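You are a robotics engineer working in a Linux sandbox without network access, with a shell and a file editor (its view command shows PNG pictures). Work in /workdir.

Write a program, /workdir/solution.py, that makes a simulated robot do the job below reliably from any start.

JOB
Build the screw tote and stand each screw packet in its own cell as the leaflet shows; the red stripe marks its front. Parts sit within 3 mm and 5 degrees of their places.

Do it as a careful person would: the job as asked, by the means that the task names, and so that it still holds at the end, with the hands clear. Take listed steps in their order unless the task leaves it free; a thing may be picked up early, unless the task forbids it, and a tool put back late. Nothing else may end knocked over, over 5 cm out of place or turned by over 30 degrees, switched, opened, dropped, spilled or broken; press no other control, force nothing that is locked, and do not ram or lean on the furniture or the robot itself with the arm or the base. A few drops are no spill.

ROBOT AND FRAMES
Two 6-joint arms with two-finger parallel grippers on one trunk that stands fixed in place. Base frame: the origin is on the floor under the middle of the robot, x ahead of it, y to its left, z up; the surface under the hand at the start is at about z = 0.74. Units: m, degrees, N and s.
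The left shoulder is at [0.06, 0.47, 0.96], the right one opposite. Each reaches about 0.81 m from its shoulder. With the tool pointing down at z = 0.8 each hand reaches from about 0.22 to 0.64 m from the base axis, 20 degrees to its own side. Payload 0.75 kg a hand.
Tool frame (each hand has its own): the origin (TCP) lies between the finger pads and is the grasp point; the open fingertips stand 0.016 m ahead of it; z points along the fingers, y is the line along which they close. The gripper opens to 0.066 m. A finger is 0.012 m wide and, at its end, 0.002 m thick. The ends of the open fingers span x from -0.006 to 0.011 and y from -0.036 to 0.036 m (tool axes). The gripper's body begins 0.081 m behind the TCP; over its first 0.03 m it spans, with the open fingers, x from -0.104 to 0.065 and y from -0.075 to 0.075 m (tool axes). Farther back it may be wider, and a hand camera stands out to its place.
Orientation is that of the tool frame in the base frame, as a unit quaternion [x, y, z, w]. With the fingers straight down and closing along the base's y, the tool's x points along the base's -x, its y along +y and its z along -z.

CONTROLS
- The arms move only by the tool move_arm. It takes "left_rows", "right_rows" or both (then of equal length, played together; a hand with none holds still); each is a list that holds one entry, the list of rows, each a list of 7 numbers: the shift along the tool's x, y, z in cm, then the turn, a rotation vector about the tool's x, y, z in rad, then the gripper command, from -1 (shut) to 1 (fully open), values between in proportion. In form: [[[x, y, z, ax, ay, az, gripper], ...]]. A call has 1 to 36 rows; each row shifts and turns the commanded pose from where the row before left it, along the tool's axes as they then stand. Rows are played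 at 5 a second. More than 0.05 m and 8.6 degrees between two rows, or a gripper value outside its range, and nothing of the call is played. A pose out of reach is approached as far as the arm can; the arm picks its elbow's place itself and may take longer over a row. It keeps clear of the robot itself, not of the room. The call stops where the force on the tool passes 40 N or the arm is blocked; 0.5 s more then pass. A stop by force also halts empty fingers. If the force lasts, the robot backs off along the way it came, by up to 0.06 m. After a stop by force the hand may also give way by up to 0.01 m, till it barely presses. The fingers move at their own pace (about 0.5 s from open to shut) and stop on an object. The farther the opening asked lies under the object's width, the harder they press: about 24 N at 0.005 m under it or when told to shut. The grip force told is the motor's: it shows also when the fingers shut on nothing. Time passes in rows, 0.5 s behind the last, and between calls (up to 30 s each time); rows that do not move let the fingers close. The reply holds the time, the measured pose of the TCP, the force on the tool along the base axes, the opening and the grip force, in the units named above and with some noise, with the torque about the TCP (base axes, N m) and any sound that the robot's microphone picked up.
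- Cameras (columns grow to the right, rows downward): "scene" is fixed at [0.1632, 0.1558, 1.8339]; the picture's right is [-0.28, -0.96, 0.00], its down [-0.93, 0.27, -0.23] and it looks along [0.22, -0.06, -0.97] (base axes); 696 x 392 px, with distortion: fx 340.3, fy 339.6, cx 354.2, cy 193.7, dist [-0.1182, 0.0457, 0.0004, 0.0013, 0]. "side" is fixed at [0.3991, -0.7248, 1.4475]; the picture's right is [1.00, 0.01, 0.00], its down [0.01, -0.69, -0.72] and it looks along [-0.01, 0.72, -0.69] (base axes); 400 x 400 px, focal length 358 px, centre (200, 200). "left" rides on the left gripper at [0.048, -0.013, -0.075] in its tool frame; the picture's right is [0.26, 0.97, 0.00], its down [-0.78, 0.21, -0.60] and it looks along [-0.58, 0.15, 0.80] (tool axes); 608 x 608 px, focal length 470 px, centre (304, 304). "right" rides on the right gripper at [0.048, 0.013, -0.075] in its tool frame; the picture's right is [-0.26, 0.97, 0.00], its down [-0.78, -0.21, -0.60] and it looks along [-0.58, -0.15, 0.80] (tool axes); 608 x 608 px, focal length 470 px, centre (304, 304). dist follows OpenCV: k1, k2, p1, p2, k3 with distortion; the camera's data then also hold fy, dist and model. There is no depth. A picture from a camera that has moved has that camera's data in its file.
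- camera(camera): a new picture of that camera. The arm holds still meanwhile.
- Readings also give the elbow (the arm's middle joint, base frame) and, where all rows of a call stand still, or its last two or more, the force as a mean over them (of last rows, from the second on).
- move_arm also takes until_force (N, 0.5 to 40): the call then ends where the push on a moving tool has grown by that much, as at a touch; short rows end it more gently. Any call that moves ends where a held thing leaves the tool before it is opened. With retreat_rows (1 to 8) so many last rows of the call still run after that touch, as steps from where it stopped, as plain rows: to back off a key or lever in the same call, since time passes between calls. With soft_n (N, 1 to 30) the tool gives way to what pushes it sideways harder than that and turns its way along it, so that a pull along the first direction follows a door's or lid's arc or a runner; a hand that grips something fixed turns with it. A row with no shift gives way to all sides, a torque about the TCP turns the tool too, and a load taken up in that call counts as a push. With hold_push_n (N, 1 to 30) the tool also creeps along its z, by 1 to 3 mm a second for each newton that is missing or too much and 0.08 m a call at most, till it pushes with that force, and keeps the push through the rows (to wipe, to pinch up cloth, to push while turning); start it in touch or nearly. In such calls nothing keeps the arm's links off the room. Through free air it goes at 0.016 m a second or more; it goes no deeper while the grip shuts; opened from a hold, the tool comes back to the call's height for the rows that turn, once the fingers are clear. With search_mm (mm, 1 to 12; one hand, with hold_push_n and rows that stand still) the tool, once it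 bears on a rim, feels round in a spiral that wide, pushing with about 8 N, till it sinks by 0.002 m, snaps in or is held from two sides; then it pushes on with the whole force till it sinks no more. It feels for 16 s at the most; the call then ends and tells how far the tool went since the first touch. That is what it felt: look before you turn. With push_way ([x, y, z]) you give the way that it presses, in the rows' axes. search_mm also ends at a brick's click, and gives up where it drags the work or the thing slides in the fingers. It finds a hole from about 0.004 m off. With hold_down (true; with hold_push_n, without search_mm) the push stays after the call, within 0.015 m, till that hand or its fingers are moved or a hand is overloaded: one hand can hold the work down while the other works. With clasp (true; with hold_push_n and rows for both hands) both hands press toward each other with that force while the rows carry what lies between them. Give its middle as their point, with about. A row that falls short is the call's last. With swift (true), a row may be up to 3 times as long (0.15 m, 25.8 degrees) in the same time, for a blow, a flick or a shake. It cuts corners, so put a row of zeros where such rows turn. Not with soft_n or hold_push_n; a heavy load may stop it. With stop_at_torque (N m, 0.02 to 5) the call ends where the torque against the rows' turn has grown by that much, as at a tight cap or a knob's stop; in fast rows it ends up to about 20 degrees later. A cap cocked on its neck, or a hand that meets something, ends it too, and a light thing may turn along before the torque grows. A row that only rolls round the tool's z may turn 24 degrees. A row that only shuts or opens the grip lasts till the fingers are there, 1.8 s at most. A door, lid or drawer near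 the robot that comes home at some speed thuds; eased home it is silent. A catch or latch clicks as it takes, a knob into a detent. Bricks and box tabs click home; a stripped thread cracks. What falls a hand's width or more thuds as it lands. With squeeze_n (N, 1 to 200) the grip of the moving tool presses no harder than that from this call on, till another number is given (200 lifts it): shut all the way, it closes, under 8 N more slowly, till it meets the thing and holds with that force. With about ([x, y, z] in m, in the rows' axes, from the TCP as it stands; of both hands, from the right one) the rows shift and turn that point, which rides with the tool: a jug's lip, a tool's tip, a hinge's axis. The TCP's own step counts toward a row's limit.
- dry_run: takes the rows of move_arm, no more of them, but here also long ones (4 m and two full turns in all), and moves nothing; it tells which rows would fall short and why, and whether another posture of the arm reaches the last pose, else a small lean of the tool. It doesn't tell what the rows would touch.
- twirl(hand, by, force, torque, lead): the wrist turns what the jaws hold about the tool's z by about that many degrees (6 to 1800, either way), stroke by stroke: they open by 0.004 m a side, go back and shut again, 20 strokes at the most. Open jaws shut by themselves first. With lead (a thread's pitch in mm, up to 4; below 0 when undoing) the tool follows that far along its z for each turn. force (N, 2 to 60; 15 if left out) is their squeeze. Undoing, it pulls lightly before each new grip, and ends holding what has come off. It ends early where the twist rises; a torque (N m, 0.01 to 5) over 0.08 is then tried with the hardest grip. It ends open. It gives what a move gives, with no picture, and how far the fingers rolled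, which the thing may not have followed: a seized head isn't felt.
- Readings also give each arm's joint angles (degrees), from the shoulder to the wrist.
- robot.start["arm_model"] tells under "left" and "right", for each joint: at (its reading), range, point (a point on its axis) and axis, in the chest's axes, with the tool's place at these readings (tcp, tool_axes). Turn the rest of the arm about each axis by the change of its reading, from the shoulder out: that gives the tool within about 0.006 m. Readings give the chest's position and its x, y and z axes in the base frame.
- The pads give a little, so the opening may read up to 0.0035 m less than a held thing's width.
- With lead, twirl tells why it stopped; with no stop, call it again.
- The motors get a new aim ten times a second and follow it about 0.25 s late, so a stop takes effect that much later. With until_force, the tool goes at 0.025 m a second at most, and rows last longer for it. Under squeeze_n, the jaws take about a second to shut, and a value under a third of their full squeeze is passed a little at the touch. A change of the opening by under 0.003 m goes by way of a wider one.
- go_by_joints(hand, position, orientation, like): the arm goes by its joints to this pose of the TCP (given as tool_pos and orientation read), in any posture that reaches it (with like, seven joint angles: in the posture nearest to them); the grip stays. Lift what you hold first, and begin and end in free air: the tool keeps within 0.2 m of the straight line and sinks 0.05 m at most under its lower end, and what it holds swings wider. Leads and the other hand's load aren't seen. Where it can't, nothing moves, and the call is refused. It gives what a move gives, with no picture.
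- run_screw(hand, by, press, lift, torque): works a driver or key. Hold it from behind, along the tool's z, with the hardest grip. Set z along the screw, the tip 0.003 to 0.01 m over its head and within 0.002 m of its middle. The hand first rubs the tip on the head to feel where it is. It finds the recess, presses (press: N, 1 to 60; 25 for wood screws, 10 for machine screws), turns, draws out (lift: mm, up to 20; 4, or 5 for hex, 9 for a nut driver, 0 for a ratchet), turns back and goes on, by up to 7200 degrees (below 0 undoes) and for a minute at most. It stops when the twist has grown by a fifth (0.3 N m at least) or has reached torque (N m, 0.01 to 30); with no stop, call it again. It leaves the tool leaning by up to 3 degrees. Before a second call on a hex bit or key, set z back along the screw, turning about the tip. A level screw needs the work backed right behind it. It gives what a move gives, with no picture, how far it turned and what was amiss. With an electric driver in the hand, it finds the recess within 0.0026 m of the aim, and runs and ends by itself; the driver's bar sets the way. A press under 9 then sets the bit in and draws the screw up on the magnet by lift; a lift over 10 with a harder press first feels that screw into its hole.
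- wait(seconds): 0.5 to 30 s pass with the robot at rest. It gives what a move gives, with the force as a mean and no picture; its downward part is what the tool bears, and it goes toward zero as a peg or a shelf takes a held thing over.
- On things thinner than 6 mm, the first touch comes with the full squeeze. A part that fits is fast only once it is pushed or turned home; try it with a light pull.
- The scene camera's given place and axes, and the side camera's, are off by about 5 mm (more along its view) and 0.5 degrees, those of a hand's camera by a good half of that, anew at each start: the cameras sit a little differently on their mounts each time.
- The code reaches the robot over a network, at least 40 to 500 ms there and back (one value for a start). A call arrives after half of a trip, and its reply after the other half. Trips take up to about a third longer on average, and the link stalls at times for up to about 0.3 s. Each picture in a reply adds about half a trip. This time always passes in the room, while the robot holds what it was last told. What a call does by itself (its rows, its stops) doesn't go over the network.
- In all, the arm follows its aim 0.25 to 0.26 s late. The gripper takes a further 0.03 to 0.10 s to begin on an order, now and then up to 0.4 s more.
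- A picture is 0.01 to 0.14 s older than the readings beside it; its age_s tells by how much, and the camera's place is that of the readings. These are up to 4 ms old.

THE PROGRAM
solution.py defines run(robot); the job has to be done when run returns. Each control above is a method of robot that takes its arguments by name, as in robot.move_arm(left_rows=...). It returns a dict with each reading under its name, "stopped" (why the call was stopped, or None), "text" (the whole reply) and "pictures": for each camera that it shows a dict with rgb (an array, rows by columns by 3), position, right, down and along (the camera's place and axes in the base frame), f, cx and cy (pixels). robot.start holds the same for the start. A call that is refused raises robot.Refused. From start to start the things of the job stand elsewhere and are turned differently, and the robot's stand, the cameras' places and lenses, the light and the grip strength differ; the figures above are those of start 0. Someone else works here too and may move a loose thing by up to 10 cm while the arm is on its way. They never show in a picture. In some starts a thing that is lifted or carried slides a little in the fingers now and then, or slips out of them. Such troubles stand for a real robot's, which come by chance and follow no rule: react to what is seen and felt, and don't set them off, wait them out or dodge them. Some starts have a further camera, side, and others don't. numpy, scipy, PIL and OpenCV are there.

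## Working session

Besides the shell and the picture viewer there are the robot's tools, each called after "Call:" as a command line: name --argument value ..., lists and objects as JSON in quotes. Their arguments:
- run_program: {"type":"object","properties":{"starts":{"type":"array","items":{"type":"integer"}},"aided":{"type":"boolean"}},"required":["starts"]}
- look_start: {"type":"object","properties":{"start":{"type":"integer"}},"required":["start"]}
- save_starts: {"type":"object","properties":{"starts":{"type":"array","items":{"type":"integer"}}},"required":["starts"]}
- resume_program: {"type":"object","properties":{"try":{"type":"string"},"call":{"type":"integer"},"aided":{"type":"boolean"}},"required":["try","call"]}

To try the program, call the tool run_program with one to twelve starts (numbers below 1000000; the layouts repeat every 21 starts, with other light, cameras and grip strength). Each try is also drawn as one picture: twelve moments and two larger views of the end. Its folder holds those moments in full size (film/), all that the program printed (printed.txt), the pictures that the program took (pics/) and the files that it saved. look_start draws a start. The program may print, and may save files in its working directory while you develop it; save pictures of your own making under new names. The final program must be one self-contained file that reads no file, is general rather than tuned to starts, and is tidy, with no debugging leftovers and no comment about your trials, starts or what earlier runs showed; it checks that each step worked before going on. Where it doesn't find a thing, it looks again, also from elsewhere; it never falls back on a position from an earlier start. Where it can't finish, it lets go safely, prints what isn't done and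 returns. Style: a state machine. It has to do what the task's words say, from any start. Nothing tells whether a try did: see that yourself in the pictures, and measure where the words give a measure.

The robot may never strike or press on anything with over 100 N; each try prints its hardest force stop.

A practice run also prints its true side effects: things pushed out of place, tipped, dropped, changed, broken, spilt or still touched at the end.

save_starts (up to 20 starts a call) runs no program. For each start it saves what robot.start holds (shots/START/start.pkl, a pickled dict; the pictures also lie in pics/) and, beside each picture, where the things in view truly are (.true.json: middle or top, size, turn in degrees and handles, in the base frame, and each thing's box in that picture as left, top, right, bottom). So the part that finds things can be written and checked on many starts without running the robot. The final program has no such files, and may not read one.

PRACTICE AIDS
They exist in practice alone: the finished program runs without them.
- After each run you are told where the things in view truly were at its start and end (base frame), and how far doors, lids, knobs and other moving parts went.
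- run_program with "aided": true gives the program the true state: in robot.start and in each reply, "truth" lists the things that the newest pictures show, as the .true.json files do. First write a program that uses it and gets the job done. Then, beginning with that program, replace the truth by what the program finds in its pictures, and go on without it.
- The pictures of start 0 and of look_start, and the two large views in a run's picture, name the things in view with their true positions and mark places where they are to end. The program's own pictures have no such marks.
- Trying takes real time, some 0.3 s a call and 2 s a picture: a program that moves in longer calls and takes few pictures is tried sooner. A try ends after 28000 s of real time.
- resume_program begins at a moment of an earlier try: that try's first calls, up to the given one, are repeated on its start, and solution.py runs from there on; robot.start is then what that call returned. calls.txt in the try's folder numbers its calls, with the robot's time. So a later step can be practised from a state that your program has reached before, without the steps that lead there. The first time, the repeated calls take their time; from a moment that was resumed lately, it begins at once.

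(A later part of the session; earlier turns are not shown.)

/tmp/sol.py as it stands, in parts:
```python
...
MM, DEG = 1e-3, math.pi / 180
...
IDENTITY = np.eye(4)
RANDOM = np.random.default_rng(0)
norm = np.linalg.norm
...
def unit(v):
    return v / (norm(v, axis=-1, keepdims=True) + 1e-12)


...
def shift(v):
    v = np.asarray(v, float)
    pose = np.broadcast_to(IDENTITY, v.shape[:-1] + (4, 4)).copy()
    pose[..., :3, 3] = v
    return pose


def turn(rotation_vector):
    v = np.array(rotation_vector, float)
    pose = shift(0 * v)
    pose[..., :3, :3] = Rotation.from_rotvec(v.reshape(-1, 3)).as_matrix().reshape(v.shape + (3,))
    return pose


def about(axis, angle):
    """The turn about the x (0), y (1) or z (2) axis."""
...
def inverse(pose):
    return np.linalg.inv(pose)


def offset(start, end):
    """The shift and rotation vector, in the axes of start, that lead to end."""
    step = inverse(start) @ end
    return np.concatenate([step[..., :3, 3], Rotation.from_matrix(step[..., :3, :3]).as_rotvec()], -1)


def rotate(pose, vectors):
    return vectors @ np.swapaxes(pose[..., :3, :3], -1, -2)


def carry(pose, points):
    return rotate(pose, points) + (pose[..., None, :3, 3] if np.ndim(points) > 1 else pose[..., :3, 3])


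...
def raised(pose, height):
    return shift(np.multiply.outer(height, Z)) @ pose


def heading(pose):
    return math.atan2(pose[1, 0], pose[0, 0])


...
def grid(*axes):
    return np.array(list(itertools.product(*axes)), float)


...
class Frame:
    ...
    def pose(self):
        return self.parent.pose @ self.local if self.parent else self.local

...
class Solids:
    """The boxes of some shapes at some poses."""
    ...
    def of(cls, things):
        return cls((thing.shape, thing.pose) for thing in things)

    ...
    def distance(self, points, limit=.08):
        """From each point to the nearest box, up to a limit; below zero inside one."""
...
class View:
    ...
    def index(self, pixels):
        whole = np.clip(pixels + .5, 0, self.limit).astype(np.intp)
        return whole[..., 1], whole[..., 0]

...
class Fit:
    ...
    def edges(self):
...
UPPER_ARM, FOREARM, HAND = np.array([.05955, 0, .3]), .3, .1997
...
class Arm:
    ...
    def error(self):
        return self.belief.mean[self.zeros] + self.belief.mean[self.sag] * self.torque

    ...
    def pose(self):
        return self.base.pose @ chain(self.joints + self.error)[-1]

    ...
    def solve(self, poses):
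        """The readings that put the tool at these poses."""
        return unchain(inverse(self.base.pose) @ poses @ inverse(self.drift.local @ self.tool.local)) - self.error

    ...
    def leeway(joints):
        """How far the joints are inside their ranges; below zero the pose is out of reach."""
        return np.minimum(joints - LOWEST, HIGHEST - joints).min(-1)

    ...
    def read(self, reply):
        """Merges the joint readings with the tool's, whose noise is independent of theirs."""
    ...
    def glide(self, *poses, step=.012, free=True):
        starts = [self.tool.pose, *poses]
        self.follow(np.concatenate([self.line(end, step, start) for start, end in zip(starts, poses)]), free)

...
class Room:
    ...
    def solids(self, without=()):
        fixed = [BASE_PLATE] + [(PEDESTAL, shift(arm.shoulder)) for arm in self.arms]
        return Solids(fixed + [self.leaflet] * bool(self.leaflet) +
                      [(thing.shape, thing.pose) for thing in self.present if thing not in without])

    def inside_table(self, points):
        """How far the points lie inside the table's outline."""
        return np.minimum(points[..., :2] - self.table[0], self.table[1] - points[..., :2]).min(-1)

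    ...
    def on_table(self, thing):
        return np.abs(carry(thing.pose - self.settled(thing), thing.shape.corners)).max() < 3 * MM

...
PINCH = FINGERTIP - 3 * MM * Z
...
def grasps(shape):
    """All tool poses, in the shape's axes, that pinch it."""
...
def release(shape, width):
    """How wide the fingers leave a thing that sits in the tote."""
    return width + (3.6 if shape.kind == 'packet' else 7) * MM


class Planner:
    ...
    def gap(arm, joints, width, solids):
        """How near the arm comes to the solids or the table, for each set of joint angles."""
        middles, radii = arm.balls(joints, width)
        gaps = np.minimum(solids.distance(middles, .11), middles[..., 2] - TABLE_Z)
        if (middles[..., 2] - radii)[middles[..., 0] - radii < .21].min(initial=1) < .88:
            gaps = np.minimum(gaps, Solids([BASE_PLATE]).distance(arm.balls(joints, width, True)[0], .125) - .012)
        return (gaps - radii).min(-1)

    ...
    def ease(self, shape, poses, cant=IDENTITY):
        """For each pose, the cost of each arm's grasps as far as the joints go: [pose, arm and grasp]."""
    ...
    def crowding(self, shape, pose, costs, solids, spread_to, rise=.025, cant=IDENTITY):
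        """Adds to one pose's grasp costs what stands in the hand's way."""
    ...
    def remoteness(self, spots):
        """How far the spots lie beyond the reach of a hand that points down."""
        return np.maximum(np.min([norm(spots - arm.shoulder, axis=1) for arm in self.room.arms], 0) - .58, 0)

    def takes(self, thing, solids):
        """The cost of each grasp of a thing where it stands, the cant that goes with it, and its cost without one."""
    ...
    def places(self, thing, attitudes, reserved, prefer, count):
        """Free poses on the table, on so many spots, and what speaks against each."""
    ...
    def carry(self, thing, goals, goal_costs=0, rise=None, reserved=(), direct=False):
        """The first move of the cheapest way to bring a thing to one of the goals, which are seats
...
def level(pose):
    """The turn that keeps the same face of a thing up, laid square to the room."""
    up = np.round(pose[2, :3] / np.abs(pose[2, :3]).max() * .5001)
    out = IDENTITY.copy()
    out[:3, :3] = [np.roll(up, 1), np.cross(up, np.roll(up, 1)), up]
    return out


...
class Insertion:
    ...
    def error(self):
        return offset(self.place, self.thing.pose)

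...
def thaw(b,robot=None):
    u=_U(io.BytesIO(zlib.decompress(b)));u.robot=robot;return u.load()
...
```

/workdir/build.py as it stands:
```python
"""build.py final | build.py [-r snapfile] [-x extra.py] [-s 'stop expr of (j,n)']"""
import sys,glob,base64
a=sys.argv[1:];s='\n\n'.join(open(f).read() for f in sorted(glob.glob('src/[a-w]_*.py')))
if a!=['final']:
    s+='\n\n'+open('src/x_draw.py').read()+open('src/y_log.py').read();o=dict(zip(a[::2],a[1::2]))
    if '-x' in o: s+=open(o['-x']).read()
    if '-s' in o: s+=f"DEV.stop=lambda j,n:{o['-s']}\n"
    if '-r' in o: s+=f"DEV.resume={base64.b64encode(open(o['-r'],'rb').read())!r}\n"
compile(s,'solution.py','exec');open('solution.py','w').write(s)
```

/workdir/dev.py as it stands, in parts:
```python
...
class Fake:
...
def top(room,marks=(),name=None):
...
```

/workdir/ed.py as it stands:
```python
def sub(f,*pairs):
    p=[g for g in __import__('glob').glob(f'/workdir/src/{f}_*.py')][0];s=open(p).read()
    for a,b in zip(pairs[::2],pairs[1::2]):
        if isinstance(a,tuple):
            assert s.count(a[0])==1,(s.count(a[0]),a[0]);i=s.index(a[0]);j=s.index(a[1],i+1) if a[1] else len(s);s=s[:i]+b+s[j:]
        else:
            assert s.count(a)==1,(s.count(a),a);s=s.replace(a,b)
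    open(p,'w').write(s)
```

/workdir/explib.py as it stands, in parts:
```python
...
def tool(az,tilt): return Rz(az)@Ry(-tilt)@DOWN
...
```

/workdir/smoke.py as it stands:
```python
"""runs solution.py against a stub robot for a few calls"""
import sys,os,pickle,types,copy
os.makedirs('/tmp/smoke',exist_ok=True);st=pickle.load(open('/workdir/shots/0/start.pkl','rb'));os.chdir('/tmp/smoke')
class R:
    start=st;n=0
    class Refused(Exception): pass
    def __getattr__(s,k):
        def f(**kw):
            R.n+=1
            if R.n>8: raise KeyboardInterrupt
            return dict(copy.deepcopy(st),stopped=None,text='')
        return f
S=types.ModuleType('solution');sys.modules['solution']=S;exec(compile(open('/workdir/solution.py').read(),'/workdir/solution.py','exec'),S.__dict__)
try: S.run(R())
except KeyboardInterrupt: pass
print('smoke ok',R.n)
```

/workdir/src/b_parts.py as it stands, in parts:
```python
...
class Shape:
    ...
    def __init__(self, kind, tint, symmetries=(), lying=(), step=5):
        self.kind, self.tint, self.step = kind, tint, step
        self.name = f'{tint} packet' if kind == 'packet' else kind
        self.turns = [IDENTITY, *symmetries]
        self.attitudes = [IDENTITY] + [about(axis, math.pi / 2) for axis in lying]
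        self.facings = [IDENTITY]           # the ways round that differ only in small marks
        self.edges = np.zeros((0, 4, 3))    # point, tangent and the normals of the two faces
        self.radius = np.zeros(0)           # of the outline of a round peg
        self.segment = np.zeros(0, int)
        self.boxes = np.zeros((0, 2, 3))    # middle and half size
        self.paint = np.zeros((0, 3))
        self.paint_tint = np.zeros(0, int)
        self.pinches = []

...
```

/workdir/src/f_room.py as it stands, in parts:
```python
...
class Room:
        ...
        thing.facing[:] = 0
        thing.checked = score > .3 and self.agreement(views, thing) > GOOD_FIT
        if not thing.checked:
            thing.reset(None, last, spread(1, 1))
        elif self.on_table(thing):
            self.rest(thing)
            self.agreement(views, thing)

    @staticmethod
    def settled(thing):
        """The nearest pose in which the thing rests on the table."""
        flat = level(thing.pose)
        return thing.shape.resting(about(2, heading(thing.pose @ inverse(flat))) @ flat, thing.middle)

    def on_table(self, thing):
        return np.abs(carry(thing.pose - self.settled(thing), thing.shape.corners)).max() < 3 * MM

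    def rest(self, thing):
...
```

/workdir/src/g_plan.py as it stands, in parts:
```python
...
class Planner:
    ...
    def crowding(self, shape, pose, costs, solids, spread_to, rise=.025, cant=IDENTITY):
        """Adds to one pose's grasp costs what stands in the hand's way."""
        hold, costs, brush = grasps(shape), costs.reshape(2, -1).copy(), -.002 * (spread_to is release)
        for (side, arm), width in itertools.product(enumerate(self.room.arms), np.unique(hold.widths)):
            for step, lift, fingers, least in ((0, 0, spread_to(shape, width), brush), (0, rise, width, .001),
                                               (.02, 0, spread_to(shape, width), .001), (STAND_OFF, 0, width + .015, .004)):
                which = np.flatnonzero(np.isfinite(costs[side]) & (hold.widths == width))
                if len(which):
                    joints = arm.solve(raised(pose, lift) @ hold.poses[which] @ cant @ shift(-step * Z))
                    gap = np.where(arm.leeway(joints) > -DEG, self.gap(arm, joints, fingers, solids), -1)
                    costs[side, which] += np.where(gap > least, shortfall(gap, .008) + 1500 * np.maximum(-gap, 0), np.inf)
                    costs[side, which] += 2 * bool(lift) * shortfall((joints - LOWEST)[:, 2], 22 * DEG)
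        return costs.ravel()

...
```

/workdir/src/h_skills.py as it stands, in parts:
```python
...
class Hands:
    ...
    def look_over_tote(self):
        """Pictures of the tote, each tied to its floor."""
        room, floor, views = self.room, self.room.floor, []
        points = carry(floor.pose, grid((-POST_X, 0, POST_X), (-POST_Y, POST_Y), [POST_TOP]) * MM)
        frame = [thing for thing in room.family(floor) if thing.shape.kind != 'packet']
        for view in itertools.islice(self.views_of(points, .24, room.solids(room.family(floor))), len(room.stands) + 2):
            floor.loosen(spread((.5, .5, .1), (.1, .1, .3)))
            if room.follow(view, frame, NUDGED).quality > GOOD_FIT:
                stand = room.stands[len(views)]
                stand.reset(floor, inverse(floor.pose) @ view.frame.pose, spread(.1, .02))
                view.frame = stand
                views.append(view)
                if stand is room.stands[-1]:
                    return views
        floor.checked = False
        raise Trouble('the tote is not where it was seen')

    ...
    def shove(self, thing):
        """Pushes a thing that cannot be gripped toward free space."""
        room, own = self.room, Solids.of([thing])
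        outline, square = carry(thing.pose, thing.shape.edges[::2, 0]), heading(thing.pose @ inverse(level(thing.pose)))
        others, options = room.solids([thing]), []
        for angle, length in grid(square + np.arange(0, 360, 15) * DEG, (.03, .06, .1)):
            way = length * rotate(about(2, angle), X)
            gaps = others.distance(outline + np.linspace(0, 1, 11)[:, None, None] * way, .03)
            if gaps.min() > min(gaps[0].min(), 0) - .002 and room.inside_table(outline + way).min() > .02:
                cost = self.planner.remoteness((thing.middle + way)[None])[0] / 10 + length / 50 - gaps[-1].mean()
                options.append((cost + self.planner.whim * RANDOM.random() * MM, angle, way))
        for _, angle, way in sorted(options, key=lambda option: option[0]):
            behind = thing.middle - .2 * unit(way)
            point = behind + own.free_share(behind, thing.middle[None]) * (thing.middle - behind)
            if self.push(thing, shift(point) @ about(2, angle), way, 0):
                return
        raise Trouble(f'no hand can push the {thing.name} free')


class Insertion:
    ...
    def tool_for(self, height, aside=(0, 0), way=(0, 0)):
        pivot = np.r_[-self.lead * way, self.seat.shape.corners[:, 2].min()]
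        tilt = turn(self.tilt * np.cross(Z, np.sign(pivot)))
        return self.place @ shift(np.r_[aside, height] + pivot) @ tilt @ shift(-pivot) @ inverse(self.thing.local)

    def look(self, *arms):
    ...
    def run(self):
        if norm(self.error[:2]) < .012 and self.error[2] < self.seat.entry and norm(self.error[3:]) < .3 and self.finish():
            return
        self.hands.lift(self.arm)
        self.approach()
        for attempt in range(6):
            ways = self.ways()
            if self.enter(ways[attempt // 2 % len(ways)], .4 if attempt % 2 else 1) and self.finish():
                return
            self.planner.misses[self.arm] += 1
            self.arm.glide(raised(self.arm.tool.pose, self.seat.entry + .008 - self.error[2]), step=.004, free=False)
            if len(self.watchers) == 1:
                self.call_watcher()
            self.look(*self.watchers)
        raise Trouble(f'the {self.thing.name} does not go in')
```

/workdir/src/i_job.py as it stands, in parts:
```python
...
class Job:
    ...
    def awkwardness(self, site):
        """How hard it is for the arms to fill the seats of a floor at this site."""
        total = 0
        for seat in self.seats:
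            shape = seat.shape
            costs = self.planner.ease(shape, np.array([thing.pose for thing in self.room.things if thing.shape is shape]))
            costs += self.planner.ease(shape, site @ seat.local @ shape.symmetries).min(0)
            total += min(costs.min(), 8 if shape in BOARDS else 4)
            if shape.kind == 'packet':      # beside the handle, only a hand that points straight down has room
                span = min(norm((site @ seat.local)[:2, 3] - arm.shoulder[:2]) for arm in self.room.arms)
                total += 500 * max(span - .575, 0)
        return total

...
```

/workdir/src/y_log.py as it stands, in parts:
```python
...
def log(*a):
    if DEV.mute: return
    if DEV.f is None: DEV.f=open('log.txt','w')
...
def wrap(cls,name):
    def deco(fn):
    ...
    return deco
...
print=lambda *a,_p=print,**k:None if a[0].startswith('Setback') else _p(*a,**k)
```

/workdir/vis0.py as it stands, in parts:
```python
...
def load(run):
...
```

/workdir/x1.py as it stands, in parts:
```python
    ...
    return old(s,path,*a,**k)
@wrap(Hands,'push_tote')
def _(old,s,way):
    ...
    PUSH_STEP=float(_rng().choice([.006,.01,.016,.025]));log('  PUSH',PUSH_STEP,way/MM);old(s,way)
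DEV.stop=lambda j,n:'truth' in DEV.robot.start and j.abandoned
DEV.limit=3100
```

```bash
cd /workdir && export OMP_NUM_THREADS=1 OPENBLAS_NUM_THREADS=1 && cat > t.py <<'EOF'
from ed import sub
sub('h',('''        """Pushes a thing that cannot be gripped toward free space."""''','''        for _, angle, way in sorted'''),
'''        """Pushes a thing that cannot be gripped toward free space; one that leans goes along the edge that it stands on."""
        room, own, others = self.room, Solids.of([thing]), self.room.solids([thing])
        outline, square = carry(thing.pose, thing.shape.edges[::2, 0]), heading(thing.pose @ inverse(level(thing.pose)))
        options = []
        for angle, length in grid(square + np.arange(0, 360, 15) * DEG, (.03, .06, .1)):
            way = length * rotate(about(2, angle), X)
            gaps = others.distance(outline + np.linspace(0, 1, 11)[:, None, None] * way, .03)
            straight = np.abs(unit(way) @ thing.pose[:3, :3]).max() > (.9 if room.on_table(thing) else .97)
            if straight and gaps.min() > min(gaps[0].min(), 0) - .002 and room.inside_table(outline + way).min() > .02:
                cost = self.planner.remoteness((thing.middle + way)[None])[0] / 10 + length / 50 - gaps[-1].mean()
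                options.append((cost + self.planner.whim * RANDOM.random() * MM, angle, way))
''')
s=open('x1.py').read()
i=s.index("@wrap(Hands,'push_tote')");j=s.index("DEV.stop=")
s=s[:i]+"""@wrap(Hands,'push')
def _(old,s,th,c,way,w):
    log('  PUSH',th.name,way/MM);return old(s,th,c,way,w)
"""+s[j:]
s=s.replace("DEV.limit=3100","DEV.limit=3500")
open('x1.py','w').write(s)
EOF
python3 t.py; ls runs/027_start100027/s*make_room.snap | head -1; (timeout 550 python3 t_dry.py runs/028_start55/s0541_choose.snap runs/028_start62/s0481_choose.snap $(for r in runs/027_start10002[2-5]; do ls $r/s*make_room.snap | head -1; done) > /tmp/a.txt 2>&1 & timeout 550 python3 t_dry.py $(for r in runs/027_start10002[6-9] runs/027_start10003[01]; do ls $r/s*make_room.snap | head -1; done) > /tmp/b.txt 2>&1; wait); cut -c1-330 /tmp/a.txt /tmp/b.txt
```

```text
runs/027_start100027/s0100_make_room.snap
55 
  !!no way is found to move the divider ['choose', 'carry'] push[ 97. -24.]@[293.  14. 763.] divL16* divR70/15 lonL shoL lonL15 shoL45 hanL raiL15 raiR15 yelR15 oraR45* oraL bluR30* bluL15 purR redR30 greR15 push[85.  0.]@[275.  11. 749.] push[80.  0.]@[368.  11. 749.] holR | open 0 real~18min cpu43
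62 
  !!no way is found to move the divider ['choose', 'carry'] 
  !!no hand can push the divider free ['dislodge', 'shove'] 
  !!no way is found to move the divider ['choose', 'carry'] 
  !!no way is found to move the divider ['choose', 'carry'] 
  !!no hand can push the divider free ['dislodge', 'shove'] | open 14 real~1min cpu4
100024 posL raiL5 raiR yelR holL floL15 posR posR15 posL posL divL divL lonL lonL shoL shoL30 hanL raiR15 raiL15 oraR45* oraL yelR15 bluR30* bluL15 redR30* redL15 greR purR push[70.  0.]@[253.  20. 749.] push[70.  0.]@[331.  20. 749.] holL | open 0 real~23min cpu76
100025 posR posL posL raiL holR floR15 posL posR posL posL30* posR15 divL divL15 lonL lonL15 shoL shoL* shoR105/0 hanL15 raiR15 raiL15 yelR15 oraR bluR45* bluL greR purR30* purR redR push[85.  0.]@[271. -40. 749.] push[80.  0.]@[364. -40. 749.] holR | open 0 real~23min cpu64
100026 raiL raiR greR15 holL floL15 posL posL posL15 posL30 divL divL lonL lonL15 shoL shoL30 hanL15 raiR15 raiL15 yelR15 oraR30* oraL30* oraL redR45 
  !!no way is found to move the purple packet ['choose', 'carry'] 
  !!no way is found to move the purple packet ['choose', 'carry'] 
  !!no hand can push the purple packet free ['dislodge', 'shove'] 
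  !!no way is found to move the purple packet ['choose', 'carry'] 
  !!no way is found to move the purple packet ['choose', 'carry'] | open 3 real~18min cpu43
100027 posL raiR raiL purR holL floL posR posL45 posR posL divL divL lonL lonL shoL shoL30 hanL raiR15 raiL15 oraR yelR30* yelR15 purR redR30 bluR30* bluL15 greR push[70.  0.]@[253.  20. 749.] push[60.  0.]@[331.  20. 749.] holL | open 0 real~24min cpu66
100028 raiR raiL holR floL15 posR posR posL45 posR30 divL divL lonL lonL15 shoL shoL30 hanL raiL15 raiR15 oraR yelR15 redR15 greR15* greR purR bluR30* bluL15 push[70.  0.]@[253.  -0. 749.] push[70.  0.]@[331.  -0. 749.] holR | open 0 real~21min cpu55
100029 raiL raiR purR holL floL15 posL posR posR1/0 posL divL divL lonL lonL shoL shoL30 hanL raiR15 raiL15 oraR yelR15 redR30 greR bluR30* bluL15 purR push[70.  0.]@[253.  20. 749.] push[60.  0.]@[331.  20. 749.] holL | open 0 real~22min cpu50
100030 posL raiL raiR holR floR15 posR posL posR15 posR30* posL15 divL divL lonL lonL15 shoL shoL* shoR105/0 hanL15 raiL15 raiR15 oraR yelR15 purR greR redR15 bluR30* bluL15 push[70.  0.]@[253.   0. 749.] push[60.  0.]@[331.   0. 749.] holR | open 0 real~22min cpu47
100031 posL raiR raiL holR floL30 posL posR posR posL divL divL shoL lonL shoL30 lonL15 hanL raiR15 raiL15 yelR15 oraR30* oraR greR redR30 bluR30* bluL15 purR45* purR push[85.  0.]@[271.  10. 749.] push[80.  0.]@[364.  10. 749.] holR | open 0 real~21min cpu56
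```

```bash
cd /workdir && export OMP_NUM_THREADS=1 OPENBLAS_NUM_THREADS=1 && cat > t2.py <<'EOF'
from dev import *
j=thaw(open('/tmp/fail100026_1.snap','rb').read(),Fake(None));r=j.room;t=j.thing
top(r,[t.middle],'v/a.png')
print(t.name,t.pose,t.middle,[norm((t.middle-a.shoulder)[:2]) for a in r.arms])
c,cants,sq=j.planner.takes(t,r.solids([t]));print(np.sort(c)[:8],np.sort(sq)[:4])
EOF
python3 t2.py; grep -E "purple" runs/027_start100026/log.txt | grep -vE "fit@" | head -20 | cut -c1-170; grep -E "TROUBLE" runs/027_start100026/log.txt | head -8 | cut -c1-170
```

```text
purple packet [[ 0.93  0.36 -0.    0.68]
 [-0.36  0.93  0.   -0.1 ]
 [ 0.    0.    1.    0.74]
 [ 0.    0.    0.    1.  ]] [ 0.68 -0.1   0.77] [np.float64(0.8372209004420316), np.float64(0.7213287383354205)]
[5.28 5.91 5.97 6.05 6.53 6.57 7.13 7.23] [inf inf inf inf]
[6 12]     sight@6 purple packet 0.72 [ 680.06 -104.09  740.  ]
[58 139]     sight@58 purple packet 0.64 [676.51 -95.61 740.  ]
[1018 2008] TROUBLE the red packet does not go in ['insert', 'run']
```

View /workdir/v/a.png

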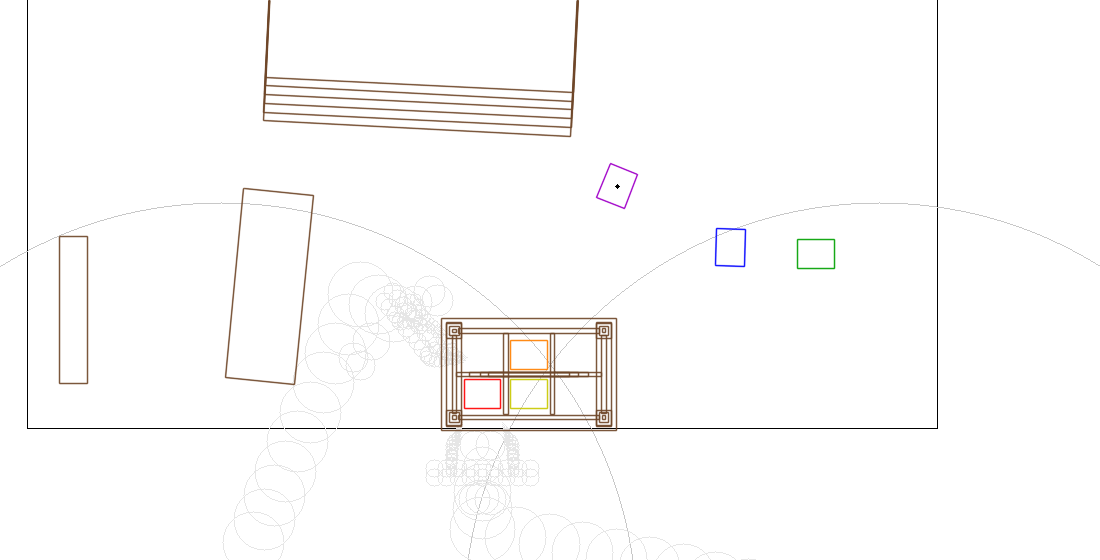

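```bash
cd /workdir && export OMP_NUM_THREADS=1 OPENBLAS_NUM_THREADS=1 && cat >> t2.py <<'EOF'
h=grasps(t.shape);n=len(h.poses);P=j.planner
idx=np.flatnonzero(np.isfinite(c));print(len(idx))
goals=np.concatenate([r.floor.pose @ s.local @ t.shape.symmetries for s in j.goals])
more,toll=P.places(t,[level(goals[0])],(),lambda spots:2*norm(spots-goals[:,:3,3].mean(0),axis=1)+2*P.remoteness(spots),36)
e=P.ease(t.shape,more)
for i in idx[np.argsort(c[idx])]:
    g=h.poses[i%n];print(i//n,round(c[i],1),carry(g,PINCH)/MM,h.widths[i%n],round(math.degrees(math.acos(-g[2,2]))),'cant',round(offset(IDENTITY,cants[i])[3]/DEG),np.isfinite(e[:,i]).sum(),e[:,i].min())
so=r.solids([t])
for g,ea in zip(goals,P.ease(t.shape,goals)):
    cc=P.crowding(t.shape,g,ea,so,release,.077);print('goal',g[:3,3],np.sort(ea)[:3],np.sort(cc)[:6])
EOF
python3 t2.py | tail -n +6
```

```text
32
1 5.3 [  0.  -10.   60.5] 0.052000000000000005 45 cant 10 158 2.0372525473175047
1 5.9 [ 0.  0. 52.] 0.052000000000000005 45 cant 10 155 1.7372525473175047
1 6.0 [  0.  -10.   62.5] 0.052000000000000005 45 cant 10 158 2.737252547317505
1 6.1 [  0. -10.  54.] 0.052000000000000005 45 cant 10 157 2.737252547317505
1 6.5 [ 0.  0. 33.] 0.052000000000000005 45 cant 15 147 1.7372525473175047
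1 6.6 [  0.  -10.   62.5] 0.052000000000000005 45 cant -5 172 2.737252547317503
1 7.1 [ 0.  10.  60.5] 0.052000000000000005 45 cant 15 152 2.0372525473175047
1 7.2 [ 0.  10.  60.5] 0.052000000000000005 45 cant -15 170 2.037252547317503
1 7.7 [ 0.  10.  62.5] 0.052000000000000005 45 cant -15 170 2.737252547317503
1 7.8 [ 0.  10.  62.5] 0.052000000000000005 45 cant 15 155 2.737252547317505
1 7.9 [ 0. 10. 54.] 0.052000000000000005 45 cant 15 151 2.737252547317505
1 8.0 [  0.  -10.   60.5] 0.052000000000000005 30 cant -22 163 0.9526698921727994
1 8.0 [ 0.  10.  60.5] 0.052000000000000005 60 cant 10 125 4.674751215402686
1 8.5 [ 0.  0. 52.] 0.042 45 cant -22 155 1.7372525473175047
1 8.5 [  0.  -10.   60.5] 0.052000000000000005 30 cant 22 152 0.9526698921728012
1 8.6 [ 0.  10.  62.5] 0.052000000000000005 60 cant 10 125 5.374751215402686
1 8.6 [  0.  -10.   62.5] 0.052000000000000005 30 cant -22 164 1.6526698921727994
1 8.7 [ 0.  0. 52.] 0.042 45 cant 22 171 1.7372525473175031
1 8.7 [  0. -10.  54.] 0.052000000000000005 30 cant -22 163 1.6526698921727994
1 8.8 [ 0.  0. 33.] 0.042 45 cant -22 147 1.7372525473175047
1 9.2 [  0.  -10.   62.5] 0.052000000000000005 30 cant 22 153 1.6526698921728011
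1 9.2 [  0. -10.  54.] 0.052000000000000005 30 cant 22 151 1.6526698921728011
1 9.5 [ 0. 10. 54.] 0.052000000000000005 45 cant -22 169 2.737252547317503
1 10.4 [  0.  -10.   62.5] 0.052000000000000005 60 cant 15 122 5.374751215402686
1 11.1 [ 0.  0. 52.] 0.042 60 cant -22 120 4.374751215402686
1 12.1 [ 0. 10. 54.] 0.052000000000000005 60 cant 22 123 5.374751215402686
1 12.8 [  0.   -10.    67.31] 0.052000000000000005 45 cant -5 173 9.737252547317503
1 12.9 [  0.   -10.    67.21] 0.052000000000000005 45 cant 10 158 9.737252547317505
1 14.5 [ 0.   10.   67.31] 0.052000000000000005 45 cant -15 170 9.737252547317503
1 14.8 [ 0.   10.   67.21] 0.052000000000000005 45 cant 15 156 9.737252547317505
1 15.6 [  0.   -10.    66.76] 0.052000000000000005 30 cant -22 165 8.6526698921728
1 16.2 [  0.  -10.   66.7] 0.052000000000000005 30 cant 22 154 8.652669892172801
goal [ 0.44 -0.04  0.76] [0. 0. 0.] [inf inf inf inf inf inf]
goal [ 0.44 -0.04  0.76] [0. 0. 0.] [inf inf inf inf inf inf]
```

```bash
cd /workdir && export OMP_NUM_THREADS=1 OPENBLAS_NUM_THREADS=1 && cat > t2.py <<'EOF'
from dev import *
j=thaw(open('/tmp/fail100026_1.snap','rb').read(),Fake(None));r=j.room;t=j.thing
h=grasps(t.shape);n=len(h.poses);P=j.planner
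g=r.floor.pose @ j.goals[0].local;so=r.solids([t]);ea,=P.ease(t.shape,g[None]);print(g[:3,3]/MM,r.floor.pose[:3,3]/MM,r.table)
for i in np.argsort(ea)[:60]:
    arm=r.arms[i//n];w=h.widths[i%n];gp=h.poses[i%n];p=carry(gp,PINCH)/MM
    if p[2]<58 or w<.05: continue
    o=[]
    for step,lift,f in ((0,0,release(t.shape,w)),(0,.077,w),(.02,0,release(t.shape,w)),(.05,0,w+.015)):
        q=arm.solve(raised(g,lift)@gp@shift(-step*Z));o+=[round(arm.leeway(q)/DEG,1),round(P.gap(arm,q,f,so)/MM,1)]
    print(arm.side,p,round(math.degrees(math.acos(-gp[2,2]))),np.array(o))
for a in r.arms: print(a.base.pose[:3,3]/MM,a.error/DEG)
EOF
python3 t2.py
```

```text
[436.06 -36.6  758.  ] [408.06  29.9  758.  ] [[ 0.33 -0.55]
 [ 1.06  0.75]]
right [  0.  -10.   60.5] 0 [ 16.  -10.8  10.4  21.6  17.2  -4.   14.7   6.4]
right [  0.  -10.   60.5] 0 [14.8 -4.4  7.2 21.7 15.5  2.9 11.9  8.2]
right [ 0.  10.  60.5] 0 [11.3 -1.  -1.6 35.6  9.3 13.7  4.8 24.9]
right [ 0.  10.  60.5] 0 [ 8.  -1.  -7.6 35.5  5.8 16.1  0.6 27.9]
right [ 0.  10.  60.5] 15 [20.3 -4.5 22.4 35.8 22.5  5.  25.5 11.6]
right [  0.  -10.   60.5] 15 [ 23.8 -11.3  28.7  21.   25.9  -8.9  28.9  -3.9]
right [  0.  -10.   60.5] 15 [23.1 -9.6 27.9 21.1 25.2 -9.  28.2 -4.8]
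right [ 0.  10.  60.5] 15 [21.1 -9.4 24.5 35.5 23.3 -2.9 26.3  7.9]
[ 64.47 468.6  960.17] [ 0.08  0.2  -0.05  1.9   3.69  1.23]
[  57.04 -471.3   962.75] [-0.68 -0.06 -0.07  4.06 -1.13 -0.12]
```

```bash
cd /workdir && export OMP_NUM_THREADS=1 OPENBLAS_NUM_THREADS=1 && cat > t2.py <<'EOF'
from dev import *
out={}
for d in sorted(glob.glob('runs/0[12][0-9]_start*')):
    fs=sorted(glob.glob(d+'/s*_make_room.snap'))
    if not fs: continue
    try: j=thaw(open(fs[-1],'rb').read())
    except Exception as e: continue
    n=int(d.split('start')[1]);out.setdefault(n%21,{})[n]=round(j.room.table[0,0]*1000)
for k in sorted(out): print(k,out[k])
EOF
python3 t2.py; ls shots | tr '\n' ' '; python3 -c "
import pickle
s=pickle.load(open('/workdir/shots/0/start.pkl','rb'));print([j['range'] for j in s['arm_model']['left']['joints']] if 'joints' in s['arm_model']['left'] else s['arm_model']['left'].keys())"
```

```text
0 {0: 230, 21: 230, 42: 226, 100023: 222, 63: 226}
1 {22: 214, 43: 206, 100024: 218, 64: 206}
2 {44: 266, 100025: 278, 100046: 258, 65: 282}
3 {24: 326, 45: 314, 100026: 330, 66: 322}
4 {25: 226, 100006: 218, 100027: 210}
5 {26: 222, 47: 222, 100028: 238}
6 {27: 218, 48: 222, 100029: 226}
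7 {28: 214, 49: 222, 100030: 222}
8 {29: 266, 50: 270, 100031: 278}
9 {30: 274, 51: 270, 100032: 270}
10 {31: 258, 52: 282, 100033: 274}
11 {32: 230, 100013: 214}
12 {33: 214, 100014: 202}
13 {34: 270, 100015: 266, 55: 278}
14 {35: 206, 100016: 226, 56: 210}
15 {36: 278, 100017: 278, 57: 282}
16 {100018: 238, 58: 218}
17 {100019: 278, 59: 266}
18 {39: 278, 100020: 282, 60: 266}
19 {100021: 274, 100042: 270, 61: 266}
20 {41: 222, 100022: 226, 62: 226}
0 1 10 105 106 107 108 109 11 110 111 112 113 114 115 116 117 118 119 12 120 121 122 123 124 13 14 15 16 17 18 19 2 3 4 5 6 7 8 9 dict_keys(['at', 'range', 'point', 'axis', 'slides', 'tcp', 'tool_axes'])
```

```bash
cd /workdir && export OMP_NUM_THREADS=1 OPENBLAS_NUM_THREADS=1 && cat > t.py <<'EOF'
from ed import sub
import re,glob
sub('b','''        self.name = f'{tint} packet' if kind == 'packet' else kind
''','''        self.loose = kind == 'packet'       # it has play in its place
        self.name = f'{tint} packet' if self.loose else kind
''')
for f in glob.glob('src/[f-i]_*.py'):
    s=open(f).read();s=s.replace("shape.kind == 'packet'","shape.loose").replace("if thing.shape.kind != 'packet'","if not thing.shape.loose");open(f,'w').write(s)
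sub('e','''    @staticmethod
    def leeway(joints):''','''    def eased(self, poses):
        """The tool poses, leant a little about a point ahead of the fingers where the arm would be fully stretched."""
        wrist, pivot = carry(poses, -HAND * Z) - self.base.pose[:3, 3], shift(carry(poses, .07 * Z))
        angle = np.clip((norm(wrist, axis=-1, keepdims=True) - .593) / (HAND + .07), 0, 3.5 * DEG)
        return pivot @ turn(angle * np.cross(poses[..., :3, 2], unit(wrist))) @ inverse(pivot) @ poses

    @staticmethod
    def leeway(joints):''')
sub('g','''                    joints = arm.solve(raised(pose, lift) @ hold.poses[which] @ cant @ shift(-step * Z))
''','''                    tools = raised(pose, lift) @ hold.poses[which] @ cant @ shift(-step * Z)
                    joints = arm.solve(arm.eased(tools) if shape.loose and spread_to is release else tools)
''')
sub('h','''        return self.place @ shift(np.r_[aside, height] + pivot) @ tilt @ shift(-pivot) @ inverse(self.thing.local)
''','''        return self.eased(self.place @ shift(np.r_[aside, height] + pivot) @ tilt @ shift(-pivot) @ inverse(self.thing.local))

    def eased(self, tool):
        return self.arm.eased(tool) if self.seat.shape.loose else tool
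''','''            self.arm.glide(raised(self.arm.tool.pose, self.seat.entry + .008 - self.error[2]), step=.004, free=False)
''','''            out = raised(self.arm.tool.pose, self.seat.entry + .008 - self.error[2])
            self.arm.glide(self.eased(out), step=.004, free=False)
''')
sub('i','''[:2, 3] - arm.shoulder[:2]) for arm''','''[:2, 3] - arm.base.pose[:2, 3]) for arm''')
EOF
python3 t.py; grep -n "\.loose" src/*.py | wc -l; (timeout 550 python3 t_dry.py $(for r in runs/027_start100026 runs/028_start66; do ls $r/s*make_room.snap | head -1; done) > /tmp/a.txt 2>&1 & timeout 550 python3 t_dry.py $(for r in runs/027_start10003[23] runs/027_start100022; do ls $r/s*make_room.snap | head -1; done) > /tmp/b.txt 2>&1; wait); cut -c1-330 /tmp/a.txt /tmp/b.txt
```

```text
20
100026 raiL raiR greR15 holL floL15 posL posL posL15 posL30 divL divL lonL lonL15 shoL shoL30 hanL15 raiR15 raiL15 yelR15 oraR30* oraL30* oraL redR45 purR46* purR bluR30* bluL30* bluL greR push[85.  0.]@[323.  30. 749.] push[70.  0.]@[416.  30. 749.] holL | open 0 real~23min cpu57
66 raiR raiL greR15 holL floL15 posL posL posL15 posL30 divL divL lonL lonL15 shoL shoL30 hanL raiR15 raiL15 yelR15 oraR30* oraL30* oraL redR45 purR46* purR bluR30* bluL30* bluL greR push[85.  0.]@[315.  30. 749.] push[80.  0.]@[408.  30. 749.] holL | open 0 real~22min cpu58
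100032 posL raiL holL floL30 posL posL posR30 posL15 divL divL lonL lonL shoL shoL30 hanL raiR15 raiL15 yelR15 oraR redR15 greR purR30* purR bluR45* bluL push[90.  0.]@[263.   0. 749.] push[80.  0.]@[361.   0. 749.] holL | open 0 real~21min cpu64
100033 posL3/0 posR raiR raiL greR holL floL15 posL posR posL posR divL divL lonL lonL shoL shoL30 hanL raiR15 raiL15 yelR15 oraR30* oraL15 purR bluR30* bluL15 redR* redL30 greR push[90.  0.]@[267.  40. 749.] push[80.  0.]@[365.  40. 749.] holL | open 0 real~23min cpu65
ls: cannot access 'runs/027_start100022/s*make_room.snap': No such file or directory
```

```bash
cd /workdir && python3 build.py -x x1.py && python3 smoke.py && cp -r src src_029 && df -h /workdir | tail -1 && cat st.py
```

```text
smoke ok 9
/dev/vda        252G   17G   65G  21% /
"""st.py RUN: per start, one token per move: name arm lean/elbow #looks"""
import sys,glob,re,pickle,numpy as np
for d in sorted(glob.glob(f'runs/{sys.argv[1]}*'),key=lambda d:int(d.split('start')[1])):
    M={m[1]:m for m in pickle.load(open(d+'/moves.pkl','rb'))} if glob.glob(d+'/moves.pkl') else {};o=[];cur=None;last=''
    def close():
        global cur
        if cur:
            if cur[2]>int(sys.argv[2]): o.append(f'{cur[0]}/{cur[1]:.0f}#{cur[2]}@{cur[3]}')
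            cur=None
    for l in open(d+'/log.txt'):
        n=int(l[1:].split()[0])
        if 'PLAN' in l: m=re.search(r'PLAN (.*) (left|right) .*lean (\d+) (\d+)',l);plan=m[1][:3]+m[2][0].upper()+m[4]
        if 'STATE' in l or 'TROUBLE' in l: close()
        if 'STATE insert' in l: cur=[plan,0,0,n]
        if cur and 'move' in l and n in M and M[n][7] and not cur[1]: cur[1]=np.degrees(M[n][3][2])
        if cur and 'ERR' in l: cur[2]+=1
        if 'TROUBLE' in l or 'CRASH' in l:
            t=re.sub(r'\b(the|is|a) ','',l.split('] ',1)[1].replace('TROUBLE ','').split(' [')[0])[:60]
            o.append('!' if t==last and o[-1][-1] in '!>' else f'<{n} {t}>');last=t
        if 'END' in l: o.append(l.strip())
    print(d[14:]+':',' '.join(o).replace('! !','!!'))
```

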